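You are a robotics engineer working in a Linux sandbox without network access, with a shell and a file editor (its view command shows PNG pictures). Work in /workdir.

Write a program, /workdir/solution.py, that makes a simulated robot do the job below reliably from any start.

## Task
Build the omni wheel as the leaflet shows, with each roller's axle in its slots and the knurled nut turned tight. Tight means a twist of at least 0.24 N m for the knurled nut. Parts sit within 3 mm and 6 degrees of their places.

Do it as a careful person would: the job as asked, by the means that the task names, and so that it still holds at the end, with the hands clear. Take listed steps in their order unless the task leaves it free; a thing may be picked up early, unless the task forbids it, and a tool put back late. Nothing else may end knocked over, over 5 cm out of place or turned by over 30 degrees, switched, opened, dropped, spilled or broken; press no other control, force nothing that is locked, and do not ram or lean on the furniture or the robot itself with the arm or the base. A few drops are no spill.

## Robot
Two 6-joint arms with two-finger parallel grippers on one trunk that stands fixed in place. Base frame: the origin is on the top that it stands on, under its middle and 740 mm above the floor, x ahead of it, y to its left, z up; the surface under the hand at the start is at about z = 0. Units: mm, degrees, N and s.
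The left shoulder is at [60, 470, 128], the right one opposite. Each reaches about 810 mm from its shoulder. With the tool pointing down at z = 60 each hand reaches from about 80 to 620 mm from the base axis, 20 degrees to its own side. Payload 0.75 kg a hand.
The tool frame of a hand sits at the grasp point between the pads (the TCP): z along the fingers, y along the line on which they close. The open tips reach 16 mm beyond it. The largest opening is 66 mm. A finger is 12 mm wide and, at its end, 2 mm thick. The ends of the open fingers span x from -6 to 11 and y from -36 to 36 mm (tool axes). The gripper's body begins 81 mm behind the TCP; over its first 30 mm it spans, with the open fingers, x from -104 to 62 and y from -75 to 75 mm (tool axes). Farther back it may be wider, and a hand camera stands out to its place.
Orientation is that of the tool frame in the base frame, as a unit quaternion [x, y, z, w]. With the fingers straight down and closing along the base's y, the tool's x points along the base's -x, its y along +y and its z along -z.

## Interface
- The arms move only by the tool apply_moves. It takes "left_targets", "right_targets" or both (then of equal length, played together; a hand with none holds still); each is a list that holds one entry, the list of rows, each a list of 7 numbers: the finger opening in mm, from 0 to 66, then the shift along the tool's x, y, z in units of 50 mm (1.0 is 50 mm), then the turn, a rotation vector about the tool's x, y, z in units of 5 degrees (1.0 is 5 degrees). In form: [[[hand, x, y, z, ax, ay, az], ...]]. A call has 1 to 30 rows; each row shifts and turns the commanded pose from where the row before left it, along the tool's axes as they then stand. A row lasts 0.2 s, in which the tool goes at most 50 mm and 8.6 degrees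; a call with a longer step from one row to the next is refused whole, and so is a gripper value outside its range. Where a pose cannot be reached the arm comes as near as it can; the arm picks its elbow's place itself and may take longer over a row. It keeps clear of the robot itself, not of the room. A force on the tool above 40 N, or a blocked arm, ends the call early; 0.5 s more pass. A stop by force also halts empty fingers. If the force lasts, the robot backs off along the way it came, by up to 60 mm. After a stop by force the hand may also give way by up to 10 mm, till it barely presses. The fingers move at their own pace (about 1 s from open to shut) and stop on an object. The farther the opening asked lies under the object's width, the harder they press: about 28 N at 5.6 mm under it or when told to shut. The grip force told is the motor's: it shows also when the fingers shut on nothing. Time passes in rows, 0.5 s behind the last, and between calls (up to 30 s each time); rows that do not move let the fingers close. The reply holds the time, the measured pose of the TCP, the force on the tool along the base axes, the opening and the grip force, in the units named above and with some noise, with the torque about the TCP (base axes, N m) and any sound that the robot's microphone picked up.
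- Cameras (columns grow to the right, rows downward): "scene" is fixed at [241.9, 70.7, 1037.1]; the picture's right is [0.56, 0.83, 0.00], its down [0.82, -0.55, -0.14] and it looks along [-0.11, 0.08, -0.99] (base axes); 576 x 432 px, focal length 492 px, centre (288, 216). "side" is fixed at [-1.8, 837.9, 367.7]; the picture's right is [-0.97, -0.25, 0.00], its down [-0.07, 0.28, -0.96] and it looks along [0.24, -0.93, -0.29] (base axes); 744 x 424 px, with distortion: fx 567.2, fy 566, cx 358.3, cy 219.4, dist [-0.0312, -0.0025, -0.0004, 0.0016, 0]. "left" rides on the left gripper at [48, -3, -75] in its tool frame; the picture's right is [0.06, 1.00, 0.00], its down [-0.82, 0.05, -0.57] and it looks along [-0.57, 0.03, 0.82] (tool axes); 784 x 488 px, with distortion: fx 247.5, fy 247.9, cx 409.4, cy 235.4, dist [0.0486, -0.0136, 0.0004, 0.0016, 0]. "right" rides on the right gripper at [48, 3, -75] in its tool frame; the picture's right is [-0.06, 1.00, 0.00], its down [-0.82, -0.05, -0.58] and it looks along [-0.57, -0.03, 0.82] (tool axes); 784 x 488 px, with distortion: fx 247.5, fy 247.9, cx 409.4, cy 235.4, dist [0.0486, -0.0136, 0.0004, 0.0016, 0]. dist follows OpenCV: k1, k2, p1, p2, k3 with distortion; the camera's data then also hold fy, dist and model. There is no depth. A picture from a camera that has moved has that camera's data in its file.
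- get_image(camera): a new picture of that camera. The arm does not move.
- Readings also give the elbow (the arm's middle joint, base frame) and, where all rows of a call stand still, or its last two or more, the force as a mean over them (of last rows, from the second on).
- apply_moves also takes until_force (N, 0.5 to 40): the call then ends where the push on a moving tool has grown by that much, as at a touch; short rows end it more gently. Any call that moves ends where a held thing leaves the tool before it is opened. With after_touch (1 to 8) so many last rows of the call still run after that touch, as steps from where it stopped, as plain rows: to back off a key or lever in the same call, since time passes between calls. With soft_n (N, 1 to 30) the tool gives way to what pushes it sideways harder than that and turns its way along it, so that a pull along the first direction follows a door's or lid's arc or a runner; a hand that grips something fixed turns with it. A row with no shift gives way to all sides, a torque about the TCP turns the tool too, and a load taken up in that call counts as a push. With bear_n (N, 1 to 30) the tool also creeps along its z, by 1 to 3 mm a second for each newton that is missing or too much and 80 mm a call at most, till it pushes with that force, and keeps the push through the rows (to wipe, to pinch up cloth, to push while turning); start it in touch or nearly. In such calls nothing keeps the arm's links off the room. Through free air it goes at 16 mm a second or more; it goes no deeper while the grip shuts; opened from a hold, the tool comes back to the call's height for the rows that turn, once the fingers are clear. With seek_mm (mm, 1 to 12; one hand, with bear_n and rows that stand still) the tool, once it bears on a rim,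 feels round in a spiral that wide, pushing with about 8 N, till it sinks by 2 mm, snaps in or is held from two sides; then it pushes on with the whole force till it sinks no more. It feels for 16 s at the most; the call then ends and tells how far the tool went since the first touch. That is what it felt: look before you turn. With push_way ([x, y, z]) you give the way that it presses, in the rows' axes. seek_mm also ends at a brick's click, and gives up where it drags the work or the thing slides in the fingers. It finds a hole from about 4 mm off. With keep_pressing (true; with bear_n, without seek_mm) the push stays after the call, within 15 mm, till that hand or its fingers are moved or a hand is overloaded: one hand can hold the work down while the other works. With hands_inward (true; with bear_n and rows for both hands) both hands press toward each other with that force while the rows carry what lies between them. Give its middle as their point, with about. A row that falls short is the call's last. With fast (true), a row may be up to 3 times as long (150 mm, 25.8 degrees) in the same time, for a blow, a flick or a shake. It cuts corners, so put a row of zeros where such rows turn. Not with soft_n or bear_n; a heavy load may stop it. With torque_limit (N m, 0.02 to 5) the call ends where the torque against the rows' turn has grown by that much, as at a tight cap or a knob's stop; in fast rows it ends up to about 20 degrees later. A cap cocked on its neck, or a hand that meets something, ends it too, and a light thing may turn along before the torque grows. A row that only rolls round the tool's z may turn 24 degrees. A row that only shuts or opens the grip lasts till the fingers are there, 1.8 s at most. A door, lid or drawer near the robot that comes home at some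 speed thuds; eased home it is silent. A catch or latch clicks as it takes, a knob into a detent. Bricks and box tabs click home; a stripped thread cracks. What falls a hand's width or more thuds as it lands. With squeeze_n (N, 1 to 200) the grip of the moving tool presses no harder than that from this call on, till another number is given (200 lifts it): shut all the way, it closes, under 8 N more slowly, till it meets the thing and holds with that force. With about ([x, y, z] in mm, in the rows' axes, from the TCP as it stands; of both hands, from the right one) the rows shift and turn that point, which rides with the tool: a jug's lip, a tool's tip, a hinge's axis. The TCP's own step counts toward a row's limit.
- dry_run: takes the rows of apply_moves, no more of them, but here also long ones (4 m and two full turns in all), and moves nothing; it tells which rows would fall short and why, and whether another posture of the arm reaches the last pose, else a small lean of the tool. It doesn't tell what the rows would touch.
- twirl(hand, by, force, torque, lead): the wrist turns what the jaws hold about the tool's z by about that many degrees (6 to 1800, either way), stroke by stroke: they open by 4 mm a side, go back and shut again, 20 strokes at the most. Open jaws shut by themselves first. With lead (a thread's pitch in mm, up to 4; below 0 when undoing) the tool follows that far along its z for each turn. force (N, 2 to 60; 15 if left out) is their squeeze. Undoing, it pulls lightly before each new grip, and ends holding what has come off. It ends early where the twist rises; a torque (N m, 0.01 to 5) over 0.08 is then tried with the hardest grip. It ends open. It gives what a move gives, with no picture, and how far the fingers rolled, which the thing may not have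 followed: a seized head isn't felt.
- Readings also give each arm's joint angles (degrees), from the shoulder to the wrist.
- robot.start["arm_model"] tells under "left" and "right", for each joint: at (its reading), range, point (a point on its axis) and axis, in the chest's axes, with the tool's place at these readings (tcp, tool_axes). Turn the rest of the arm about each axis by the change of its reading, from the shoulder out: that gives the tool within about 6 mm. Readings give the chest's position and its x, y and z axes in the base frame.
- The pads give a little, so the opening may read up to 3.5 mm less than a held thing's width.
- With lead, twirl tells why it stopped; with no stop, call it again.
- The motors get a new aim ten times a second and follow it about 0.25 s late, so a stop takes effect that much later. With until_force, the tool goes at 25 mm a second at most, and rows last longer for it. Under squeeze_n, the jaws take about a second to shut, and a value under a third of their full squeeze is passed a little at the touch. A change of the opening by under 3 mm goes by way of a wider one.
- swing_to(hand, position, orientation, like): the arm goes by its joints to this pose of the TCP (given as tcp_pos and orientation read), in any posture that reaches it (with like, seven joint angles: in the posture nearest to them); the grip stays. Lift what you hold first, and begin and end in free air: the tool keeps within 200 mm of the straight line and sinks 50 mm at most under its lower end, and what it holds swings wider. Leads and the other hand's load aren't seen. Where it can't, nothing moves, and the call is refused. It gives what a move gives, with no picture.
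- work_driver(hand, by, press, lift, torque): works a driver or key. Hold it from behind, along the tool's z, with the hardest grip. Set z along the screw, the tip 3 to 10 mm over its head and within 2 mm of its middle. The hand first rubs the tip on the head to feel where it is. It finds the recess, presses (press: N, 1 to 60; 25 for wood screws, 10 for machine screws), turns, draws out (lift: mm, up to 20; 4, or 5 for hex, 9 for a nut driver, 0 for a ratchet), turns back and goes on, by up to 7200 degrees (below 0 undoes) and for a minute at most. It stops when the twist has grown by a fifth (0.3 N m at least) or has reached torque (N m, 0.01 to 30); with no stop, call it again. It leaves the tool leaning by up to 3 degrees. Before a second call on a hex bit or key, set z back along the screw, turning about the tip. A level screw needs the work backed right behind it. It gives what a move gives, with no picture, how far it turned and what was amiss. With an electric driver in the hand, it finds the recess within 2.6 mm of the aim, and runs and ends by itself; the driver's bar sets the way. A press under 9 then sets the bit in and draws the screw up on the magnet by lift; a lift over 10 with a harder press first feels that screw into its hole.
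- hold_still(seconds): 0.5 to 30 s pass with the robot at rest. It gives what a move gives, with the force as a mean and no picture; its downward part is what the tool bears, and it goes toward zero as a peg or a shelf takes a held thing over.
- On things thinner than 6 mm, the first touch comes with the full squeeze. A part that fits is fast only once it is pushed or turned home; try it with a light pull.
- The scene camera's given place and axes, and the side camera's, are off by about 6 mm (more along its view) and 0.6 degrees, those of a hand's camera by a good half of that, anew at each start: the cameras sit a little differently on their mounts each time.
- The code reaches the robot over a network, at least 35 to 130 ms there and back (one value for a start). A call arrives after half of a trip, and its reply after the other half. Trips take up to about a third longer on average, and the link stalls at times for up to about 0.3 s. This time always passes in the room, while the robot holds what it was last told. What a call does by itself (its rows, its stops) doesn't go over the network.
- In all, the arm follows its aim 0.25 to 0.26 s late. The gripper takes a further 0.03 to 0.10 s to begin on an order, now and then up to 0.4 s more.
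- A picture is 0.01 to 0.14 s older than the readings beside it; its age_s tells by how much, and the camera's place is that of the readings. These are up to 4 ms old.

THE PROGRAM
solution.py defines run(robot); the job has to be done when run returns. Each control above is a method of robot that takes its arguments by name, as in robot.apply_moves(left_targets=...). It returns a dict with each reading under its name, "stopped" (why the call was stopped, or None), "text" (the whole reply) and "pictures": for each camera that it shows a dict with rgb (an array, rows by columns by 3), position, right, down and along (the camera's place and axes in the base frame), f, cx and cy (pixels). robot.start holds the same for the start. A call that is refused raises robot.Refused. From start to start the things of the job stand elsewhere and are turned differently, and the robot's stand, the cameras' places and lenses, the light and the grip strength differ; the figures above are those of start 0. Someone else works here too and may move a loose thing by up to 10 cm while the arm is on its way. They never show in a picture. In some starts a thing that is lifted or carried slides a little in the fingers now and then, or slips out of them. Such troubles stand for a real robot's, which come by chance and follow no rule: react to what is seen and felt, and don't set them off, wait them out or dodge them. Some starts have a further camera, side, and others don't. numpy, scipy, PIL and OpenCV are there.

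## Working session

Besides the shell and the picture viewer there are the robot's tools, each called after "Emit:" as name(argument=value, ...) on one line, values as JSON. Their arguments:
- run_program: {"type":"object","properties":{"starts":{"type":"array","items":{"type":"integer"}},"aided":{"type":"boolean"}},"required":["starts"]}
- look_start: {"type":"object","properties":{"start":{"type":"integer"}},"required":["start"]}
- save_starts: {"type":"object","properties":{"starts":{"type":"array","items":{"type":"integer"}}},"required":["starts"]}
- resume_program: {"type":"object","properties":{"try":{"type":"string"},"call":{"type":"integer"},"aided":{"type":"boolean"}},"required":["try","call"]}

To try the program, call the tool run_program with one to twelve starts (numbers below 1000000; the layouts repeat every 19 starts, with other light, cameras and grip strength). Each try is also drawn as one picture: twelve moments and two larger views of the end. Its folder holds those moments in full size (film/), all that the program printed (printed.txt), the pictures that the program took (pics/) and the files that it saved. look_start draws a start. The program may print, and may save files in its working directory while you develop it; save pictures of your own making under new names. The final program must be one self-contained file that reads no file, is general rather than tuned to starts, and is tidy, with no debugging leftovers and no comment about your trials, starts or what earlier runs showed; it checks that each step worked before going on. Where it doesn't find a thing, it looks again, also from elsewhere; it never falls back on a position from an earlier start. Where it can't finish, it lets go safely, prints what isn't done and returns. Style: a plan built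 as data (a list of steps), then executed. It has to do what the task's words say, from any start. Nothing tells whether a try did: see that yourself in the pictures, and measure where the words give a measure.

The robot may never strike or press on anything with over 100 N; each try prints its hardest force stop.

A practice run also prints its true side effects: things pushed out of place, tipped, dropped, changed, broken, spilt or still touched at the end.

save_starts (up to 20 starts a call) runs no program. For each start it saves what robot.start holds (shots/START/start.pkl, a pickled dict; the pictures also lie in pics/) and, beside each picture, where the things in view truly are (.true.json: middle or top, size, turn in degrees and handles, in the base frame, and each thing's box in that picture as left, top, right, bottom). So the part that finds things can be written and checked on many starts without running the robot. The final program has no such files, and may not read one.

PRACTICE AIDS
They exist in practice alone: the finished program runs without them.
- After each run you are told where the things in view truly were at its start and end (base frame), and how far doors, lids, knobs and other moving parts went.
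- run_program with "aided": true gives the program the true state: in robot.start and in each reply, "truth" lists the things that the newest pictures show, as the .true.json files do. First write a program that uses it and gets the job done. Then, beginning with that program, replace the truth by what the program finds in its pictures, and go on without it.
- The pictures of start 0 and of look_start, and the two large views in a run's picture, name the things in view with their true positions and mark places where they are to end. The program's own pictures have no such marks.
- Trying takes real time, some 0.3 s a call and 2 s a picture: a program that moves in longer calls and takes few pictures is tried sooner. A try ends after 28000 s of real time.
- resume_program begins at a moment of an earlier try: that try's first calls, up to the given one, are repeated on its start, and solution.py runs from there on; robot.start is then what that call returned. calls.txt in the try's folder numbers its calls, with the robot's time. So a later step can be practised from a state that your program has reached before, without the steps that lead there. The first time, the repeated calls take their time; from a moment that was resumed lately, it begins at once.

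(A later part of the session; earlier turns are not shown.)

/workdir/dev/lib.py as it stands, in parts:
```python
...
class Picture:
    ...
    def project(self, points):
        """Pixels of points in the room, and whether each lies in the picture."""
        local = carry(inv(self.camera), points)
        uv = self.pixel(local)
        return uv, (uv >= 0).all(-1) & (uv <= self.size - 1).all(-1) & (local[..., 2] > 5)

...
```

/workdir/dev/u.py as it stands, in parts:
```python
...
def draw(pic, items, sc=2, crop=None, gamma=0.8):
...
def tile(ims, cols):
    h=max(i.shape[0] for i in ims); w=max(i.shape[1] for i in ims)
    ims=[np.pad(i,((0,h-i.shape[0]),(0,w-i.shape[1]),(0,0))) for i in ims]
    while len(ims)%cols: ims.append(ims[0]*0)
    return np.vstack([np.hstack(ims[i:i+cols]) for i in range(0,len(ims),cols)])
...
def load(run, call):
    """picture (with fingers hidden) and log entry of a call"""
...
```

```bash
cd /workdir; cat src/d_room.py; cat dev/debug.py dev/drops.py dev/stat.py dev/u.py
```

```text
# ---------------------------------------------------------------------------- keeping clear

def balls(points, radius):
    """Obstacles are heaps of balls: rows of x, y, z and radius."""
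    return np.c_[np.reshape(points, (-1, 3)), np.full(np.size(points) // 3, radius)]


def rod(start, end, radius):
    return balls(np.linspace(start, end, math.ceil(1.5 * norm(np.subtract(end, start)) / radius) + 1), radius)


def drum(middle, radius, top, ball):
    xy = circle(radius - ball, math.ceil(6 * radius / ball)) + middle
    return balls([ring(xy, z) for z in np.arange(top - ball, -ball, -1.3 * ball)], ball)


def slab(corners, top, ball):
    cell = ball / 2
    half = int(np.abs(corners).max() / cell) + 3
    inside = cv2.erode(filled(corners, half, cell), disc(5))[::2, ::2] > 0
    return balls(floor_grid((0, 0), (half + 0.5) * cell, top - ball, cell)[::2, ::2][inside], ball)


def placed(heap, T):
    return np.c_[carry(T, heap[:, :3]), heap[:, 3]]


def arm_base(side):
    x, y, _ = shoulder(side)
    return np.vstack([drum((x, y), 108, 11, 6), drum((x, y), 76, 86, 14), drum((x, y), 54, 184, 16),
                      placed(slab(oblong(66, 60), 56, 16), shift(x - 132, y))])


ROBOT_BALLS = np.vstack([drum((0, 0), 56, 54, 10), drum((0, 0), 51, 70, 10), drum((0, 0), 39, 108, 12),
                         rod((0, 0, 105), (-96, 0, 400), 24), arm_base("left"), arm_base("right")])
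# Walls may stand right beside the robot's feet.
WALL_BALLS = balls([(0, side * (shoulder("left")[1] + FOOT + 1e5), 0) for side in (1, -1)], 1e5)
LEAFLET_BALLS = placed(balls([(u, v, -8) for u in np.linspace(-204, 204, 18) for v in np.linspace(5, 292, 13)], 20), SHEET)
HOLDER_BALLS = np.vstack([slab(PLATE, PLATE_TOP, 4)] + [
    heap for y in (-51, -12.5, 12.5, 51)
    for heap in (rod((-49, y, 14), (49, y, 14), 3.2), balls([(x, y, 18) for x in (-49, -38, -5.5, 5.5, 38, 49)], 3.6))])

# A finger by sections along the tool's z (lowest x, highest x, thickness), and the boxes of the hand's body.
FINGER = {-68: (-36, 26, 44), -36: (-36, 22, 44), -20: (-15, 15.2, 17.3), TIP: (-2, 8, 1.7)}
HAND_BOXES = [((-34, 27), (0, 80), (-100, -66)), ((20, 63), (0, 16), (-88, -62)),
              ((-112, -25), (0, 26), (-138, -86)), ((-37, 37), (0, 37), (-245, -100))]
FAR, DRAWN_IN = 30.0, 290.0


def clearance(T, opening, obstacles, load=None):
    """Least gap, up to FAR, between obstacles and the hand at the pose T, with the kind of part that it holds."""
    x, y, z = carry(inv(T), obstacles[:, :3]).T
    near = (z - obstacles[:, 3] < 45 + FAR) & (np.hypot(x, y) - obstacles[:, 3] < 115 + FAR)
    x, y, z, radius = x[near], np.abs(y[near]), z[near], obstacles[near, 3]

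    def beyond(values, span):
        return np.maximum(np.maximum(span[0] - values, values - span[1]), 0) ** 2

    low, high, thick = (np.interp(z, list(FINGER), column) for column in zip(*FINGER.values()))
    boxes = HAND_BOXES + [((low, high), (opening / 2, opening / 2 + thick), (min(FINGER), TIP))]
    squares = [beyond(x, box[0]) + beyond(y, box[1]) + beyond(z, box[2]) for box in boxes]
    if load:
        squares.append(beyond(np.hypot(x, y), (0, load.bulk[0])) + beyond(z, (0, load.bulk[1])))
    return float(np.min(np.sqrt(np.min(squares, 0)) - radius, initial=FAR))


def lowest_tip(T, opening):
    return carry(T, [(x, y * (opening / 2 + 1.7), TIP) for x in (-2, 8) for y in (-1, 1)])[:, 2].min()


def drawn_in(swing):
    """The least radius at which the elbow stays within the robot's footprint."""
    return min(210 + 2 * abs(swing), DRAWN_IN)


def leg(side, start, end):
    """Poses, one to a row, between two polar poses; it starts and ends gently."""
    change = np.abs(end - start)
    way = math.hypot(math.radians(change[0]) * max(start[1], end[1]), norm(change[1:3]))
    turn = math.hypot(abs(end[0] - start[0] - end[5] + start[5]), norm(change[3:5]))
    count = math.ceil(max(way / 42, turn / 7.8, change[0] / 8))
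    steps = np.r_[0.4, np.ones(count), 0.6, 0.25]
    return [from_polar(side, start + (end - start) * part) for part in np.cumsum(steps) / steps.sum()]


def route(side, start, goal, gap):
    """Legs from start to goal that keep clear: directly, or else higher up and nearer the shoulder."""
    a, b = to_polar(side, start), to_polar(side, goal)
    wanted = min(14.0, gap(start) - 1.5, gap(goal) - 1.5)
    nearest, spare = max(drawn_in(a[0]), drawn_in(b[0])), min(-6.0, leeway(side, start) - 2)

    def via(polar, radius, z):
        return np.r_[polar[0], np.clip(polar[1], nearest, radius), z, 0, 0, polar[5]]

    ways = [[a, b]] + [[a, via(a, radius, z), via(b, radius, z), b] for z in (max(a[2], b[2]), max(a[2], b[2], 210))
                       for radius in (440, 360, DRAWN_IN)]
    best = (-np.inf, None)
    for way in ways:
        legs = [leg(side, p, q) for p, q in zip(way, way[1:]) if np.abs(q - p).max() > 0.5]
        least = min((gap(T) if reaches(side, T, spare) else -FAR for poses in legs for T in poses), default=FAR)
        if least >= wanted:
            return legs
        best = max(best, (least, legs), key=lambda entry: entry[0])
    if best[0] < min(wanted, 0) - 2:
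        raise Setback("there is no clear way for the %s hand" % side)
    return best[1]


# ---------------------------------------------------------------------------- the parts and how they can be held

Hold = namedtuple("Hold", "cost tool opening width")
LEANS = {0: 0, 15: 4, -15: 4, 30: 5, -30: 5}
ANY_TURN = dict.fromkeys(range(0, 360, 15), 0)
PLAIN = 3.0
HOVER, STEEPEST = 68.0, 41.0


class Kind:
    """A kind of part.

    rest: height of its origin on the table; bulk: its radius and depth in the hand; floor: how low over its
    underside the fingertips may come; play: how it may move in the fingers, along and about its own axes.
    """

    def __init__(self, name, shape, heap, rest=0.0, bulk=None, floor=0.0, play=None, holds=()):
        self.name, self.shape, self.balls, self.rest, self.bulk = name, shape, heap, rest, bulk
        self.floor, self.play, self.holds = floor, play, sorted(holds, key=lambda hold: hold.cost)


class Part:
    """A thing on the table and where it was last seen."""

    def __init__(self, kind, T):
        self.kind, self.pose = kind, T


def holds(middle, width, turns, openings, depths, places, leans=LEANS, roll=0):
    """Tool poses in a part's frame; each choice is a table of values and what they cost.

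    A hold that costs less than PLAIN is one from which the part can be built in directly.
    """
    return [Hold(turns[turn] + leans[lean] + openings[opening] + depths[depth] + places[place],
                 pose(rz(turn) @ DOWN @ ry(lean) @ rz(roll), (0, 0, middle)) @ shift(*place, depth - TIP), opening, width)
            for turn, lean, opening, depth, place in itertools.product(turns, leans, openings, depths, places)]


ROLLER_BALLS = np.vstack([balls([(x, 0, 0) for x in (-4, 0, 4)], 11.5), rod((-20, 0, 0), (20, 0, 0), 2.2),
                          placed(balls([ring(circle(7.2, 12), z) for z in (-12, -8, 8, 12)], 3.2), ALONG_X)])
A_ROLLER = Kind("roller", ROLLER, ROLLER_BALLS, ROLLER_RADIUS, (25, 21), 2, (3, 0.5, 3, 0.01, 5, 2),
                holds(0, 23, {0: 0, 180: 0, 15: 2, -15: 2, 165: 2, 195: 2}, {37: 0, 31: 0.6, 27: 1.6}, {8: 0, 4: 1.2},
                      {(-3, 0): 0, (-3, 1): 0.4, (-3, -1): 0.4, (-7.5, 0): 3, (1.5, 0): 3})
                + holds(0, 44, {90: 4, 270: 4}, {56: 0, 50: 1}, {6.5: 0, 4: 1}, {(-3, 0): 0})
                + holds(0, 35.7, dict.fromkeys((57, 123, 237, 303), 4), {46: 0, 42: 1}, {6.5: 0, 4: 1}, {(-3, 0): 0}))
A_LOWER_HUB = Kind("lower hub", with_rollers(LOWER_HUB, range(6)),
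                   np.vstack([slab(star(GAP), 15, 3), balls((0, 0, 10), 14), rod((0, 0, 24), (0, 0, 40), 6.5)]),
                   0.0, (64, 42), 24, (3, 3, 2, 3, 3, 6), holds(36, 12, ANY_TURN, {32: 0}, {10: 0}, {(-2.5, 0): 0}))
AN_UPPER_HUB = Kind("upper hub", UPPER_HUB, np.vstack([slab(star(GAP), 8.5, 3), slab(circle(BOSS_RADIUS), 19.5, 5)]),
                    0.0, (64, 27), 9.5, (3, 3, 2, 3, 3, 3),
                    holds(14, 44, ANY_TURN, {60: 0}, {3.5: 0, 1.5: 2}, {(-2.5, 0): 0}))
A_NUT = Kind("nut", NUT, drum((0, 0), NUT_RADIUS, NUT_HEIGHT, 6), 0.0, (18, 20), 2, (3, 3, 2, 0.3, 0.3, 0.01),
             holds(7.5, 34, ANY_TURN, {50: 0, 42: 1}, {4.5: 0, 2: 2}, {(-0.5, 0): 0},
                   {**LEANS, **dict.fromkeys((50, -50, 70, -70, 90, -90), 6)})
             + holds(7.5, NUT_HEIGHT, ANY_TURN, {32: 0, 24: 1}, {-2: 0, -7: 1}, {(-3, 0): 0}, {90: 7, -90: 7}, 90))
A_HOLDER = Kind("holder", HOLDER, HOLDER_BALLS)


def lying(kind, T, eye, holder):
    """A part's pose as seen from the eye, with its distance corrected by what it lies on."""
    z = T[2, 3]
    if kind is A_ROLLER and holder is not None and (np.abs((inv(holder) @ T)[:2, 3]) < PLATE.max(0)).all():
        turn, rest = T[:3, :3], max(z + 1.5, ROLLER_RADIUS + PLATE_TOP)
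    elif z < kind.rest or z < kind.rest + 3.5 and tilt(T) < 6:
        turn, rest = rz(heading(T)), kind.rest
    else:
        return T
    return pose(turn, at_height(eye, T[:3, 3], rest))




# ============================================================================ DEBUG (not in the final file)
import pickle, time, traceback
np.set_printoptions(precision=1, suppress=True, linewidth=200)
DBG = {"n": 0, "t": 0.0, "truth": None, "log": [], "depth": 0, "job": None, "stack": []}
TRACE = open("trace.txt", "w")

def say(*a):
    TRACE.write("%3d %5.0f %s%s\n" % (DBG["n"], DBG["t"], "  " * DBG["depth"], " ".join(str(x) for x in a))); TRACE.flush()

class Proxy:
    def __init__(self, robot):
        self._r, self.start, self.Refused = robot, robot.start, robot.Refused
    def __getattr__(self, name):
        f = getattr(self._r, name)
        def g(**k):
            r = f(**k); DBG["n"] += 1
            DBG["t"] = r.get("t", DBG["t"])
            if r.get("truth"): DBG["truth"] = r["truth"]
            if r.get("stopped"): say("STOPPED", r["stopped"])
            for line in r.get("text", "").split("\n"):
                if "sound" in line or "heard" in line or "short" in line: say("TEXT", line)
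            if name == "get_image" and k["camera"] == "scene": DBG["log"].append((DBG["n"], "scene", list(DBG["stack"]), None, None, None, r.get("truth")))
            return r
        return g

def brief(x):
    if isinstance(x, Arm): return x.side
    if isinstance(x, Kind): return x.name
    if isinstance(x, Part): return "%s@%s" % (x.kind.name, brief(x.pose))
    if isinstance(x, Hold): return "hold(%.1f,%s,%d,%d)" % (x.cost, brief(x.tool), x.opening, x.width)
    if isinstance(x, Fit): return "fit(%s,%d,%.2f)" % (brief(x.pose), x.count, x.share)
    if isinstance(x, np.ndarray) and x.shape == (4, 4): return "(%.1f %.1f %.1f h%.1f t%.1f)" % (*x[:3, 3], heading(x), tilt(x))
    if isinstance(x, np.ndarray) and x.size > 12: return "arr"
    if isinstance(x, (list, tuple)): return "[" + " ".join(brief(y) for y in x) + "]"
    if isinstance(x, float): return "%.2f" % x
    if isinstance(x, (Picture, Shape)): return ""
    return str(x)

def traced(cls, name, after=None, quiet=False):
    f = getattr(cls, name)
    def g(self, *a, **k):
        if not quiet: say(name, *[brief(x) for x in a])
        DBG["depth"] += 1; DBG["stack"].append(name)
        try:
            r = f(self, *a, **k)
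            if after: say(name if quiet else "=", after(self, r, *a))
            return r
        except Setback as e:
            say("!!", name, e); raise
        finally:
            DBG["depth"] -= 1; DBG["stack"].pop()
    setattr(cls, name, g)
    return g

def true(name):
    return [(t["centre"], t["yaw"], t["tilt"]) for t in DBG["truth"] or [] if t["name"] == name]

_look = Arm.look
def look(self):
    p = _look(self)
    job = DBG["job"]
    DBG["log"].append((DBG["n"], self.side, list(DBG["stack"]), self.pose, self.mount, self.opening, DBG["truth"],
                       dict(hub=job.hub, held=self.held, load=self.load and self.load.name, seated=set(job.seated), nut=job.nut_height, q=self.q, leaflet=job.leaflet)))
    return p
Arm.look = look
_init = Job.__init__
def init(self, robot):
    _init(self, robot); DBG["job"] = self
Job.__init__ = init

_fit_near, _seated, _fit_shape = fit_near, is_seated_roller, fit_shape
def fit_near(picture, shape, guess, doubt, slack):
    f = _fit_near(picture, shape, guess, doubt, slack)
    if shape.colour in ("blue", "orange"): say("  fit", shape.colour, brief(f))
    return f
def is_seated_roller(picture, seat):
    f = fit_shape(picture, ROLLER, seat, (2, 2, 3, 0.01, 4, 4), (5, 4, 3, 2)); r = _seated(picture, seat)
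    say("  seat", r, to_six(inv(seat) @ f.pose), f.count, "%.2f" % f.share)
    return r

q2 = lambda q: "[" + " ".join("%.2f" % v for v in q[:5]) + "]"
force = lambda a: np.array(a.reply[a.side + "_ft_force"])
traced(Arm, "nudge", lambda s, r, ab, h: "h%.1f miss %s F%s" % (h, to_six(inv(ab(h)) @ s.pose), force(s)), True)
traced(Arm, "lower", lambda s, r, ab, h: "h%.1f miss %s F%s" % (h, to_six(inv(ab(h)) @ s.pose), force(s)), True)
traced(Arm, "set_grip", lambda s, r, o, *a: "%.1f -> %.1f" % (o, s.opening), True)
traced(Arm, "turn", lambda s, r, by, *a: "%.0f stop %s roll %.0f twist %.2f F%s %s q%s" % (by, r, s.roll, s.twist, force(s), brief(s.pose), q2(s.q)), True)
traced(Arm, "press", lambda s, r, f: "%s %.0f F%s q%s aim%s" % (s.side, f, force(s), q2(s.q), q2(s.aim)), True)
traced(Arm, "sweep", lambda s, r, q: "%s tip %s q %s F%s" % (s.side, carry(s.pose, FINGERTIP), s.q, force(s)), True)
traced(Arm, "resume")
traced(Arm, "descend", lambda s, r, *a: "ok" if r else "BLOCKED", True)
_follow = Arm.follow
def follow(self, path, rest=0):
    path = np.vstack([self.q, path]); _follow(self, path[1:], rest)
    DBG["leads"].append((self.side, self.q, self.aim - self.q, path[-1] - path[max(len(path) - 4, 0)], rest, bool(self.load)))
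Arm.follow = follow
DBG["leads"] = []
traced(Arm, "calibrate_mount", lambda s, r: "%s %s %s" % (s.side, "%.2f" % s.mount_share, to_six(s.mount)), True)
traced(Bench, "move", lambda s, r, a, g: "%s to %s miss %s roll %.0f" % (a.side, brief(g), a.miss(g), a.roll), True)
traced(Bench, "notice", lambda s, r, *a: brief(r), True)
traced(Bench, "overlook", lambda s, r: "leaflet %s bin %s" % (brief(s.leaflet), len(s.bin) and np.min(s.bin, 0)), True)
traced(Bench, "see_load", lambda s, r, a, p: brief(a.held) + " pitch %.1f" % np.degrees(np.arcsin(a.held[2, 0])), True)
traced(Bench, "approach", lambda s, r, *a: brief(r))
for name in ("take", "put_down", "lay_aside", "search"): traced(Bench, name)
traced(Job, "see_nut", lambda s, r, p: "%s true %s" % (s.nut_height and round(s.nut_height, 1), true("knurled nut")), True)
for name in ("around_nut", "stroke"): traced(Job, name)
afters = {"calibrate": lambda s, r: "%s %s scene %s" % (s.arms[0].offsets, s.arms[1].offsets, s.scene_error),
          "tighten": lambda s, r: "twists %s true %s %s" % (" ".join("%.2f" % t for t in s.twists), true("knurled nut"), true("lower hub")),
          "inspect": lambda s, r: "%s %s %s" % (s.seated, s.covered, s.nut_height)}
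_new = {name: traced(Job, name, afters.get(name)) for name in {step.action.__name__ for step in PLAN}}
PLAN[:] = [step._replace(action=_new[step.action.__name__]) for step in PLAN]
_run = run
def run(robot):
    try:
        _run(Proxy(robot))
    except Exception:
        print(traceback.format_exc()[-300:]); say(traceback.format_exc())
    finally:
        print("t=%.0f calls=%d cpu=%.0f" % (DBG["t"], DBG["n"], time.process_time()))
        pickle.dump(DBG["log"], open("log.pkl", "wb")); pickle.dump(DBG["leads"], open("leads.pkl", "wb"))


# ============================================================================ DROP TEST (not in the final file)
import random
DROP = {"rng": None, "left": {"roller": 2, "upper hub": 1, "nut": 1}, "fuse": None, "load": None}
_play = Arm.play
def play(self, rows, **limits):
    if DROP["rng"] is None:
        DROP["rng"] = random.Random(int(abs(self.robot.start["left_tcp_pos"][0] * 1000 + self.robot.start["right_tcp_pos"][1] * 77 + self.robot.start["left_ft_force"][0] * 1e4)))
    rng = DROP["rng"]
    if not self.load:
        if not self.partner.load: DROP["load"] = None
        return _play(self, rows, **limits)
    name = self.load.name
    if DROP["load"] is None:
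        DROP["load"] = name
        chance = {"roller": 0.33}.get(name, 0.9)
        DROP["fuse"] = rng.randint(9, {"roller": 42, "upper hub": 55, "nut": 42}.get(name, 10)) if DROP["left"].get(name, 0) and rng.random() < chance else None
    if DROP["fuse"] is None or limits or DROP["fuse"] >= len(rows):
        if DROP["fuse"] is not None: DROP["fuse"] -= len(rows)
        return _play(self, rows, **limits)
    k, DROP["fuse"] = max(DROP["fuse"], 0), None
    DROP["left"][name] -= 1
    rows = rows[:k] + [[min(66.0, self.opening + 12)] + r[1:] for r in rows[k:k + 2]] + [[min(66.0, self.opening + 12)] + [0.0] * 6] * 2
    _play(self, rows); _play(self, self.still())
    say("TEXT test drop", name, "at", brief(self.pose))
    self.resume()
    raise Setback("test drop")
Arm.play = play
import re,glob,sys,collections
for f in sorted(glob.glob('/workdir/runs/%s_*/trace.txt'%sys.argv[1])):
    L=open(f).read().split('\n')
    print('==',f.split('/')[-2], L[-2][:10])
    c=collections.Counter()
    for i,l in enumerate(L):
        w=l[10:].split()
        if not w: continue
        if w[0] in('take','lay_aside','resume','stroke','tighten','inspect','search','move_hub'): c[w[0]]+=1
        if 'BLOCKED' in l: print('  B',L[i-1][:110].strip())
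        if 'STOPPED' in l and 'torque' not in l or 'TEXT' in l or 'Traceback' in l: print('  S',l[:130].strip())
        if '!!' in l and not '!!' in L[i-1]: print('  !',l[:130].strip())
        if 'twists' in l: print('  T',l[:60].strip())
    print('  ',dict(c))
import sys, pickle, glob, json, time
sys.path.insert(0,'/workdir/dev')
from lib import *
np.set_printoptions(precision=2, suppress=True, linewidth=190)
def draw(pic, items, sc=2, crop=None, gamma=0.8):
    im = (255*(pic.image/255.)**gamma).astype(np.uint8)[..., ::-1].copy()
    im = cv2.resize(im, None, fx=sc, fy=sc, interpolation=cv2.INTER_CUBIC)
    cols=[(0,255,0),(0,0,255),(255,255,0),(255,0,255),(0,255,255)]
    for k,it in enumerate(items):
        shape, T = it[:2]
        p, uv, out = outline(pic, inv(pic.camera)@T, shape)
        for u in uv: cv2.circle(im, tuple(np.round(((u+.5)*sc-.5)).astype(int)), 0 if sc<3 else 1, cols[k%5], -1)
    if crop: im = im[crop[1]*sc:crop[3]*sc, crop[0]*sc:crop[2]*sc]
    return im
def tile(ims, cols):
    h=max(i.shape[0] for i in ims); w=max(i.shape[1] for i in ims)
    ims=[np.pad(i,((0,h-i.shape[0]),(0,w-i.shape[1]),(0,0))) for i in ims]
    while len(ims)%cols: ims.append(ims[0]*0)
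    return np.vstack([np.hstack(ims[i:i+cols]) for i in range(0,len(ims),cols)])
def truth(st):
    th={}
    for f in glob.glob(f'/workdir/shots/{st}/pics/*.true.json'):
        for t in json.load(open(f))['things']: th[(t['name'],tuple(t['centre']))]=t
    return list(th.values())
from PIL import Image
def load(run, call):
    """picture (with fingers hidden) and log entry of a call"""
    d = glob.glob(f'/workdir/runs/{run}')[0]
    L = pickle.load(open(d + '/log.pkl', 'rb'))
    i, e = next((i, e) for i, e in enumerate(L) if e[0] == call)
    F = sorted((f for f in glob.glob(f'{d}/pics/*.png') if '/000_' not in f), key=lambda f: int(f.split('/')[-1].split('_')[0]))
    f = F[i]; assert f.endswith(e[1] + '.png'), (f, len(F), len(L))
    data = json.load(open(f[:-4] + '.json')); data = data.get('camera', data)
    data['rgb'] = np.array(Image.open(f).convert('RGB'))
    if e[1] == 'scene': return Picture(data), e
    p = Picture(data, e[3] @ e[4]); p.hide(fingers(e[5]), e[3])
    return p, e
```

```bash
cd /workdir; cat dev/t_n4.py; cat dev/ed.py; ls runs | tail -30
```

```text
from u import *
ims=[]; rows=[]
for d in sorted(glob.glob('/workdir/runs/03[25]_*')):
    r=d.split('/')[-1]; L=pickle.load(open(d+'/log.pkl','rb')); first=None
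    for e in L:
        if len(e)>7 and e[7]['load']=='nut':
            t=[t for t in e[6] or [] if t['name']=='knurled nut']
            if e[2][-1]=='take': first=e[7]['held']
            if first is None: continue
            p,_=load(r,e[0]); out=[]
            for dt in (0.3,2,6):
                f=max((fit_shape(p,NUT,e[3]@shift(x,0,z)@first,(3,3,2,dt,dt,.01),(8,5,3,2),e[3]@first) for x,z in ((0,0),(0,4),(4,2),(-4,2))),key=lambda f:f.count)
                h=inv(e[3])@f.pose; out.append((tilt(f.pose),f.count,f.share,*h[:3,3]))
            rows.append((r,e[0],t[0]['tilt'] if t else -1,out))
            if r.endswith('76') and e[0] in(382,450,480,511,546,425): ims.append(draw(p,[(NUT,f.pose)],3,(330,170,490,330)))
pickle.dump(rows,open('/tmp/n4.pkl','wb'))
for r,n,t,out in rows:
    if t>3 or out[0][2]<.8 or out[1][0]>3.5: print(r[4:],n,t,' | '.join('t%.1f %d %.2f (%.1f %.1f %.1f)'%o for o in out))
print(len(rows),[np.percentile([abs(o[k][0]-t) for _,_,t,o in rows if t>=0],(50,90,98)) for k in range(3)])
cv2.imwrite('/tmp/a.png',tile(ims,3))
def sub(path, old, new):
    path='/workdir/src/'+path+'.py'
    s=open(path).read(); assert s.count(old)==1, (path, old, s.count(old)); open(path,'w').write(s.replace(old,new))
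def between(path, start, end, new):
    """replace from start up to (not including) end"""
    path='/workdir/src/'+path+'.py'
    s=open(path).read(); assert s.count(start)==1, (path, start, s.count(start))
    i=s.index(start); j=s.index(end,i+1) if end else len(s)
    open(path,'w').write(s[:i]+new+s[j:])
032_start69
032_start71
032_start72
032_start73
032_start74
032_start75
034_start76
034_start77
034_start78
034_start79
034_start80
034_start81
034_start82
034_start83
034_start84
034_start85
034_start86
034_start87
035_start76
035_start77
035_start78
035_start79
035_start80
035_start81
035_start82
035_start83
035_start84
035_start85
035_start86
035_start87
```

```bash
cd /workdir; python3 dev/stat.py 035 | grep -v "^  B" | cut -c1-120 | awk '/^==/{p=($2 ~ /start(81|84|85|86)$/)} p' | head -120
```

```text
== 035_start81 814  1401 
  S 88   162     TEXT test drop roller at (335.3 -9.0 74.5 h127.2 t0.8)
  ! 89   163     !! move test drop
  S 201   364     TEXT test drop roller at (318.6 -66.9 54.6 h-81.3 t2.3)
  ! 202   365     !! lower test drop
  S 304   537     TEXT test drop upper hub at (265.5 -73.5 89.7 h-49.8 t1.4)
  ! 305   538     !! lower test drop
  S 347   608     TEXT test drop nut at (318.7 -85.0 92.0 h-45.8 t0.5)
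  ! 348   609     !! move test drop
  T 480   826   = twists 0.05 true [([263.0, -91.0, 44.0], 117.0
  T 527   907   = twists 0.05 0.12 true [([264.0, -91.0, 44.0],
  T 574   987   = twists 0.05 0.12 0.06 true [([263.0, -91.0, 44
  T 621  1066   = twists 0.05 0.12 0.06 0.11 true [([263.0, -90.
  T 668  1146   = twists 0.05 0.12 0.06 0.11 0.07 true [([263.0,
  T 715  1226   = twists 0.05 0.12 0.06 0.11 0.07 0.09 true [([2
  T 762  1306   = twists 0.05 0.12 0.06 0.11 0.07 0.09 0.08 true
  T 809  1387   = twists 0.05 0.12 0.06 0.11 0.07 0.09 0.08 0.04
   {'search': 6, 'resume': 7, 'inspect': 6, 'take': 14, 'lay_aside': 4, 'stroke': 3, 'tighten': 8}
== 035_start84 538  1126 
  S 93   176     TEXT test drop roller at (218.7 -12.2 71.9 h31.2 t0.3)
  ! 94   176     !! lower test drop
  S 169   309     TEXT test drop roller at (265.0 -92.8 85.1 h-143.4 t0.6)
  ! 170   310     !! move test drop
  ! 309   532   !! add_roller the roller's axle does not go into its slots
  ! 345   614     !! take the fingers do not get down to the roller
  ! 369   673     !! take the fingers do not get down to the roller
  ! 389   720     !! take the fingers do not get down to the roller
  ! 415   794     !! take the fingers do not get down to the roller
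  S 438   847     STOPPED stopped in row 4 (right hand): the held thing left the tool; the commanded pose is now the mea
  ! 438   847     !! take stopped in row 4 (right hand): the held thing left the tool; the commanded pose is now the mea
  ! 451   884       !! approach the roller is not where it was
  ! 467   928       !! approach the roller is not where it was
  ! 480   964       !! approach the roller is not where it was
  ! 494  1003       !! approach the roller is not where it was
  ! 515  1055     !! take the fingers do not get down to the roller
  ! 528  1093       !! approach the roller is not where it was
   {'search': 16, 'resume': 5, 'inspect': 15, 'take': 20, 'lay_aside': 4}
== 035_start85 675  1361 
  S 90   159     TEXT test drop roller at (106.1 192.9 89.2 h59.1 t1.1)
  ! 91   160     !! move test drop
  S 223   368         TEXT test drop roller at (388.2 349.9 91.7 h-119.2 t1.4)
  ! 224   369         !! move test drop
  ! 262   430   !! add_roller no roller is within reach
  ! 354   607     !! search no roller is to be seen
  ! 364   627   !! add_roller no roller is within reach
  ! 380   672       !! approach the roller is not where it was
  ! 415   754       !! approach the roller is not where it was
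  ! 479   896     !! search no roller is to be seen
  ! 494   939       !! approach the roller is not where it was
  ! 507   968   !! add_roller no roller is within reach
  ! 540  1049       !! approach the roller is not where it was
  ! 606  1197     !! search no roller is to be seen
  ! 621  1241       !! approach the roller is not where it was
  ! 636  1272   !! add_roller no roller is within reach
  ! 663  1332       !! approach the roller is not where it was
   {'search': 23, 'resume': 5, 'inspect': 17, 'move_hub': 1, 'take': 15, 'lay_aside': 2}
== 035_start86 422   850 
  ! 46    99       !! approach the roller is not where it was
  ! 82   159       !! approach the roller is not where it was
  S 131   247     TEXT test drop roller at (217.1 146.8 91.4 h95.5 t1.1)
  ! 132   247     !! move test drop
  S 176   324     TEXT test drop roller at (293.5 101.5 86.7 h162.0 t0.3)
  ! 177   325     !! move test drop
  ! 216   393       !! approach the roller is not where it was
  ! 223   415       !! approach the roller is not where it was
  ! 265   508         !! move there is no clear way for the left hand
  ! 308   605         !! move there is no clear way for the left hand
  ! 351   702         !! move there is no clear way for the left hand
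  S 399   807       TEXT left hand out of reach, approached as far as the arm can: row 3 (row 3: the arm would meet the 
  S 407   823       TEXT left hand out of reach, approached as far as the arm can: row 5 (row 5: the arm would meet the 
  S 416   839       TEXT left hand out of reach, approached as far as the arm can: row 3 (row 3: the arm would meet the 
  ! 421   850     !! take the fingers do not get round the roller
  ! 422   850         !! move there is no clear way for the left hand
  ! 422   850         !! move there is no clear way for the left hand
  ! 422   850         !! move there is no clear way for the left hand
  ! 422   850         !! move there is no clear way for the left hand
  ! 422   850         !! move there is no clear way for the left hand
  ! 422   850         !! move there is no clear way for the left hand
  ! 422   850         !! move there is no clear way for the left hand
  ! 422   850         !! move there is no clear way for the left hand
  ! 422   850         !! move there is no clear way for the left hand
  ! 422   850         !! move there is no clear way for the left hand
  ! 422   850         !! move there is no clear way for the left hand
  ! 422   850         !! move there is no clear way for the left hand
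  ! 422   850         !! move there is no clear way for the left hand
  ! 422   850         !! move there is no clear way for the left hand
  ! 422   850         !! move there is no clear way for the left hand
  ! 422   850         !! move there is no clear way for the left hand
  ! 422   850         !! move there is no clear way for the left hand
  ! 422   850         !! move there is no clear way for the left hand
  ! 422   850         !! move there is no clear way for the left hand
  ! 422   850         !! move there is no clear way for the left hand
  ! 422   850         !! move there is no clear way for the left hand
  ! 422   850         !! move there is no clear way for the left hand
  ! 422   850         !! move there is no clear way for the left hand
  ! 422   850         !! move there is no clear way for the left hand
  ! 422   850         !! move there is no clear way for the left hand
  ! 422   850         !! move there is no clear way for the left hand
  ! 422   850         !! move there is no clear way for the left hand
  ! 422   850         !! move there is no clear way for the left hand
  ! 422   850         !! move there is no clear way for the left hand
  ! 422   850         !! move there is no clear way for the left hand
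  ! 422   850   !! move there is no clear way for the left hand
   {'search': 45, 'resume': 7, 'inspect': 10, 'take': 14, 'lay_aside': 1}
```

```bash
cd /workdir; awk '$1>=345 && $1<=482' runs/035_start81/trace.txt | grep -v "nudge\|fit \|  move\|lower " | cut -c1-170 | head -90
```

```text
345   602       see_load (-0.3 0.0 17.2 h-122.6 t0.5) pitch -0.3
347   608     TEXT test drop nut at (318.7 -85.0 92.0 h-45.8 t0.5)
347   608     resume
348   609     !! move test drop
348   609   !! start_nut test drop
348   609 free_hands
348   609 survey
350   614       overlook leaflet (474.0 -58.0 0.0 h-4.5 t0.0) bin [476. 326.]
350   614 inspect
352   620     see_nut None true [([379.0, -93.0, 8.0], 172.0, 180)]
352   620   = {0, 1, 2, 3, 4, 5} True None
352   620 start_nut
352   620   take right nut@(380.5 -93.6 0.0 h0.0 t0.0)
352   620     approach right nut@(380.5 -93.6 0.0 h0.0 t0.0)
354   622         notice [nut@(380.7 -93.9 0.0 h-0.0 t0.0)]
354   622       = [nut@(380.7 -93.9 0.0 h-0.0 t0.0) hold(0.0,(381.0 -93.6 19.0 h-135.0 t0.0),50,34)]
361   633       descend ok
362   635       set_grip 26.5 -> 32.3
365   639       see_load (-1.1 0.0 19.1 h-134.6 t12.3) pitch -8.7
365   639   lay_aside right [right]
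365   639     put_down right (380.0 -100.0 0.0 h-0.5 t0.0)
367   641         see_load (-1.1 -0.2 19.1 h-122.6 t12.2) pitch -8.7
372   649         descend ok
373   650         set_grip 44.3 -> 44.6
375   654 start_nut
375   654   take right nut@(380.0 -100.0 0.0 h-0.5 t0.0)
375   654     approach right nut@(380.0 -100.0 0.0 h-0.5 t0.0)
377   656         notice [nut@(379.8 -100.8 0.0 h-0.0 t0.0)]
377   656       = [nut@(379.8 -100.8 0.0 h-0.0 t0.0) hold(0.0,(380.2 -100.4 19.0 h-135.0 t0.0),50,34)]
384   667       descend ok
385   669       set_grip 26.5 -> 32.3
388   673       see_load (0.3 0.0 19.8 h-147.0 t0.3) pitch -0.1
390   679     see_load (0.4 -0.0 19.6 h-147.0 t0.5) pitch -0.3
392   681     see_load (0.4 -0.0 19.6 h-147.0 t0.6) pitch -0.4
397   687     descend ok
397   687   stroke right
398   688       press right 10 F[1.3 2.  5.8] q[61.47 22.46 92.04 2.33 67.05] aim[61.42 22.69 92.47 2.31 67.01]
399   692       turn 300 stop False roll 149 twist 0.06 F[-0.8 -2.   7.6] (264.3 -81.8 55.3 h93.5 t2.0) q[61.38 22.53 92.07 2.39 67.38]
400   693       press right 0 F[ 0.1 -1.7 -3.5] q[61.38 22.49 92.05 2.39 67.68] aim[61.38 21.03 92.07 2.39 67.28]
401   694       set_grip 56.0 -> 55.8
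402   694       see_nut 35.9 true [([262.0, -81.0, 44.0], 49.0, 180)]
402   694 run_nut_down
402   694   around_nut right -150.00
403   698       turn -299 stop False roll -149 twist 0.03 F[ 2.1  4.7 -0.2] (263.5 -82.5 56.3 h31.7 t2.3) q[61.39 22.48 91.95 2.50 67.85]
404   698       see_nut 35.9 true [([262.0, -81.0, 44.0], 49.0, 180)]
410   706       descend ok
411   706       see_nut 36.1 true [([262.0, -81.0, 44.0], 49.0, 180)]
412   708     set_grip 26.0 -> 32.0
412   708   stroke right
413   709       press right 10 F[ 2.6  3.3 14.6] q[61.52 20.63 94.31 2.01 64.74] aim[61.49 21.84 95.20 2.10 64.72]
414   714       turn 300 stop False roll 149 twist 0.12 F[ 0.4 -0.5 11. ] (261.1 -86.2 52.5 h92.9 t1.0) q[61.58 21.22 94.78 2.19 64.95]
415   715       press right 0 F[-1.1 -2.  -2.2] q[61.57 21.20 94.75 2.18 65.24] aim[61.58 19.72 94.78 2.19 64.85]
416   716       set_grip 56.0 -> 55.8
417   716       see_nut 35.9 true [([259.0, -86.0, 44.0], 110.0, 180)]
417   716   around_nut right -150.00
418   720       turn -300 stop False roll -149 twist -0.02 F[ 2.9  5.4 -1.1] (260.5 -86.7 53.5 h31.7 t1.2) q[61.58 21.13 94.71 2.29 65.30]
419   720       see_nut 36.1 true [([259.0, -86.0, 44.0], 110.0, 180)]
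425   728       descend ok
426   728       see_nut 36.1 true [([259.0, -86.0, 44.0], 110.0, 180)]
427   730     set_grip 26.0 -> 32.0
427   730   stroke right
428   731       press right 10 F[ 5.4 10.1 17.6] q[61.57 19.63 95.94 2.23 64.06] aim[61.53 20.83 96.81 2.31 64.10]
429   737       turn 300 stop False roll 149 twist 0.09 F[-1.6 -1.   9. ] (257.7 -91.3 52.7 h93.3 t1.0) q[61.49 20.14 96.47 2.60 64.28]
430   738       press right 0 F[4.3 7.5 0. ] q[61.47 20.13 96.46 2.59 64.37] aim[61.49 18.64 96.47 2.60 64.18]
431   739       set_grip 56.0 -> 55.8
432   739       see_nut 36.1 true [([264.0, -89.0, 44.0], 169.0, 180)]
432   739 tighten
432   739   around_nut right 100.30 2
436   746       see_nut 34.9 true [([264.0, -89.0, 44.0], 169.0, 180)]
441   753       descend ok
442   753       see_nut 35.7 true [([264.0, -89.0, 44.0], 169.0, 180)]
443   755     turn 4 stop False roll 104 twist 0.06 F[-1.5 -2.7  1.4] (266.6 -93.9 57.3 h137.3 t0.2) q[60.43 19.43 96.62 2.21 63.75]
444   756     set_grip 0.0 -> 32.7
446   765     sweep left tip [242.5  17.7 109.2] q [ 69.    4.1 123.5   5.9  -1.9  -5.5] F[ 3.1 -7.8 -0.6]
447   768     sweep left tip [263.  -37.2  45.1] q [ 69.1  21.1 113.2  -1.5  -7.9   1.4] F[-3.1  7.7  1.8]
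452   775     press left 20 F[ 2.  -4.  34.7] q[69.08 24.11 113.03 1.90 -10.96] aim[69.07 28.17 114.87 1.30 -8.00]
453   777     turn 2 stop False roll 106 twist 0.05 F[1.6 2.1 5.5] (267.1 -94.0 57.3 h135.0 t0.2) q[60.38 19.44 96.61 2.19 63.73]
454   778     turn 2 stop False roll 109 twist 0.07 F[1.7 1.3 6.1] (267.2 -94.2 57.3 h132.2 t0.2) q[60.39 19.43 96.62 2.10 63.74]
455   780     turn 2 stop False roll 111 twist 0.10 F[3.2 5.1 7.7] (267.1 -94.3 57.3 h129.9 t0.2) q[60.40 19.40 96.68 2.10 63.70]
456   782     turn 2 stop False roll 114 twist 0.08 F[0.3 2.3 5.3] (267.0 -94.3 57.3 h127.5 t0.2) q[60.41 19.39 96.68 2.10 63.70]
457   784     turn 2 stop False roll 116 twist 0.04 F[-0.8 -1.   3.4] (267.0 -94.3 57.4 h125.1 t0.2) q[60.41 19.38 96.68 2.10 63.71]
458   786     turn 2 stop False roll 119 twist 0.07 F[ 0.4 -1.   6.3] (267.0 -94.2 57.3 h122.5 t0.2) q[60.41 19.40 96.67 2.10 63.69]
459   787     turn 2 stop False roll 121 twist 0.01 F[ 0.4 -0.3  4.5] (266.9 -94.2 57.3 h119.8 t0.2) q[60.42 19.40 96.68 2.11 63.70]
460   789     turn 2 stop False roll 124 twist 0.07 F[ 0.8 -2.2  5.3] (266.9 -94.2 57.3 h117.5 t0.2) q[60.42 19.40 96.68 2.11 63.70]
461   791     turn 2 stop False roll 126 twist 0.07 F[ 0.  -1.2  5.5] (266.7 -94.2 57.3 h114.9 t0.2) q[60.46 19.37 96.72 2.08 63.67]
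462   793     turn 2 stop False roll 129 twist 0.06 F[-0.4 -0.4  4.2] (266.6 -94.2 57.3 h112.4 t0.2) q[60.47 19.37 96.72 2.09 63.68]
463   795     turn 2 stop False roll 131 twist 0.06 F[ 0.4 -1.9  5.1] (266.5 -94.1 57.3 h110.0 t0.3) q[60.48 19.36 96.74 2.09 63.64]
464   796     turn 2 stop False roll 133 twist 0.07 F[ 0.1 -1.   4.4] (266.4 -94.2 57.3 h107.8 t0.2) q[60.49 19.35 96.75 2.09 63.66]
465   798     turn 2 stop False roll 136 twist 0.07 F[-1.8 -3.3  4.1] (266.2 -94.2 57.3 h105.2 t0.2) q[60.51 19.37 96.72 2.10 63.73]
466   800     turn 2 stop False roll 139 twist 0.06 F[1.2 1.5 6.1] (266.1 -94.2 57.3 h102.7 t0.2) q[60.52 19.36 96.73 2.11 63.74]
```

```bash
cd /workdir/dev; cat > t_n5.py <<'E'
from u import *
ims=[]
for run,calls in (('035_start81',None),):
    L=pickle.load(open(f'/workdir/runs/{run}/log.pkl','rb'))
    for e in L:
        if e[1]!='scene' and e[0] in (333,334,335,336,337,354,377,402,404,411):
            p,_=load(run,e[0]); t=[t for t in e[6] if t['name']=='knurled nut']
            if not t: continue
            uv,_=p.project(np.array(t[0]['centre'],float)); u,v=uv.astype(int)
            print(e[0],t[0]['centre'],t[0]['tilt'])
            ims.append(draw(p,[],4,(max(u-50,0),max(v-45,0),u+50,v+45)))
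cv2.imwrite('/tmp/a.png',tile(ims,3))
E
python3 t_n5.py
```

```text
334 [378.0, -100.0, 8.0] 0
354 [379.0, -93.0, 8.0] 180
377 [377.0, -100.0, 8.0] 180
402 [262.0, -81.0, 44.0] 180
404 [262.0, -81.0, 44.0] 180
411 [262.0, -81.0, 44.0] 180
```

View /tmp/a.png

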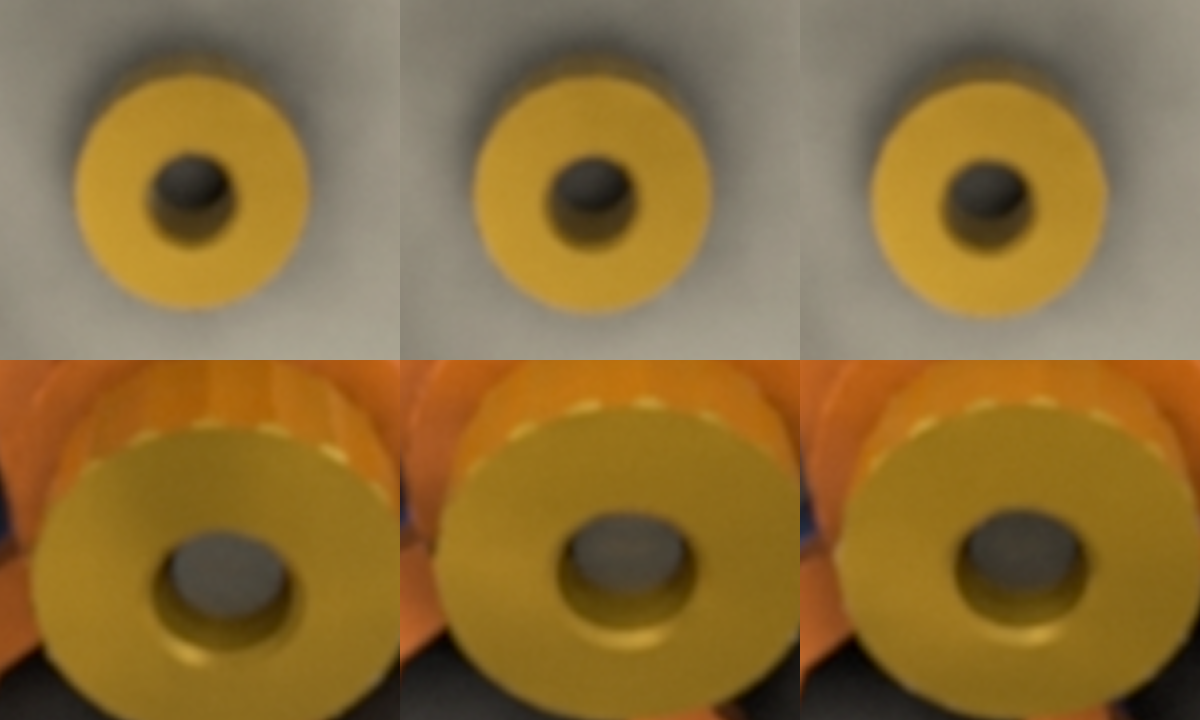

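```bash
cd /workdir; ls runs | cut -c1-3 | uniq -c | tr '\n' ' '; echo; for f in runs/0*/trace.txt; do awk -v f=${f:5:11} '/ start_nut$/{s=1} s&&/ stroke /{k=1} k&&/see_nut/{print f,$4,$8,$10; k=0;s=0}' $f; done | tr '\n' ';' | sed 's/_start/:/g'
```

```text
      1 002       1 003       1 004       1 005       6 006       2 007       1 008       2 009       1 010       1 011       1 012       1 013       1 014       6 015       1 016       1 017       1 018       1 019       1 020       1 021       1 022      10 023       2 024       3 025       3 026      12 027       3 028       1 029       1 030       2 031      12 032      12 034      12 035 
024:0/ 44.3 52.0], 0)];024:4/ 44.4 52.0], 0)];027:39 43.7 52.0], 0)];027:43 44.4 52.0], 0)];027:48 43.9 52.0], 0)];027:51 43.8 52.0], 0)];031:60 43.5 52.0], 0)];031:63 43.9 52.0], 0)];032:64 43.6 52.0], 0)];032:65 43.5 52.0], 0)];032:66 43.7 52.0], 0)];032:68 43.7 52.0], 0)];032:71 43.7 52.0], 0)];032:72 44.1 52.0], 0)];032:73 44.0 52.0], 0)];032:74 43.9 52.0], 0)];035:77 43.7 52.0], 0)];035:78 44.2 52.0], 0)];035:79 43.8 52.0], 0)];035:80 43.6 52.0], 0)];035:81 35.9 44.0], 180)];035:82 43.6 52.0], 0)];035:83 43.5 52.0], 0)];035:87 43.9 52.0], 0)];
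```

```bash
cd /workdir; cat runs/035_start81/printed.txt | tail -5 | cut -c1-300; ls runs/035_start81; grep -h "see_nut" runs/035_start7[789]/trace.txt runs/035_start8[0237]/trace.txt | awk '{print $4,$10}' | uniq | tr '\n' ';' | cut -c1-1500
```

```text
Setback (lay roller 5 in its slots): test drop
Setback (put on the upper hub): test drop
Setback (start the nut): test drop
Not done: tighten the nut, and the steps after it.
t=1401 calls=814 cpu=47
calls.txt
film
film.png
leads.pkl
log.pkl
pics
printed.txt
solution.py
trace.txt
None 0)];43.7 0)];43.8 0)];42.3 0)];42.2 0)];42.3 0)];40.8 0)];39.4 0)];39.3 0)];37.8 0)];37.9 0)];37.8 0)];36.3 0)];36.4 0)];35.6 0)];35.5 0)];35.4 0)];None 0)];44.2 0)];43.9 0)];44.0 0)];42.8 0)];42.6 0)];41.4 0)];41.1 0)];39.7 0)];38.2 0)];38.1 0)];36.9 0)];36.8 0)];35.6 0)];35.5 0)];35.8 0)];35.5 0)];None 0)];43.8 0)];43.7 0)];42.3 0)];42.1 0)];41.0 0)];40.9 0)];40.7 0)];39.4 0)];38.0 0)];37.9 0)];36.4 0)];36.3 0)];35.5 0)];35.4 0)];34.3 0)];34.2 0)];35.7 0)];35.4 0)];None 0)];43.6 0)];43.7 0)];43.8 0)];42.2 0)];42.4 0)];40.8 0)];39.3 0)];39.4 0)];37.8 0)];37.9 0)];36.5 0)];36.4 0)];35.7 0)];35.5 0)];35.6 0)];35.5 0)];None 0)];43.6 0)];43.7 0)];43.6 0)];42.2 0)];42.1 0)];42.2 0)];40.6 0)];40.7 0)];40.6 0)];39.2 0)];39.1 0)];39.2 0)];37.7 0)];36.3 0)];35.5 0)];35.3 0)];35.2 0)];None 0)];43.5 0)];43.6 0)];42.2 0)];42.1 0)];42.0 0)];40.7 0)];40.6 0)];39.3 0)];39.1 0)];39.2 0)];37.8 0)];37.7 0)];37.8 0)];36.4 0)];36.3 0)];35.5 0)];35.4 0)];35.7 0)];35.3 0)];35.5 0)];35.6 0)];None 0)];43.9 0)];43.7 0)];42.4 0)];42.2 0)];42.3 0)];40.8 0)];39.4 0)];39.3 0)];38.0 0)];37.9 0)];36.5 0)];35.7 0)];35.5 0)];35.4 0)];
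```

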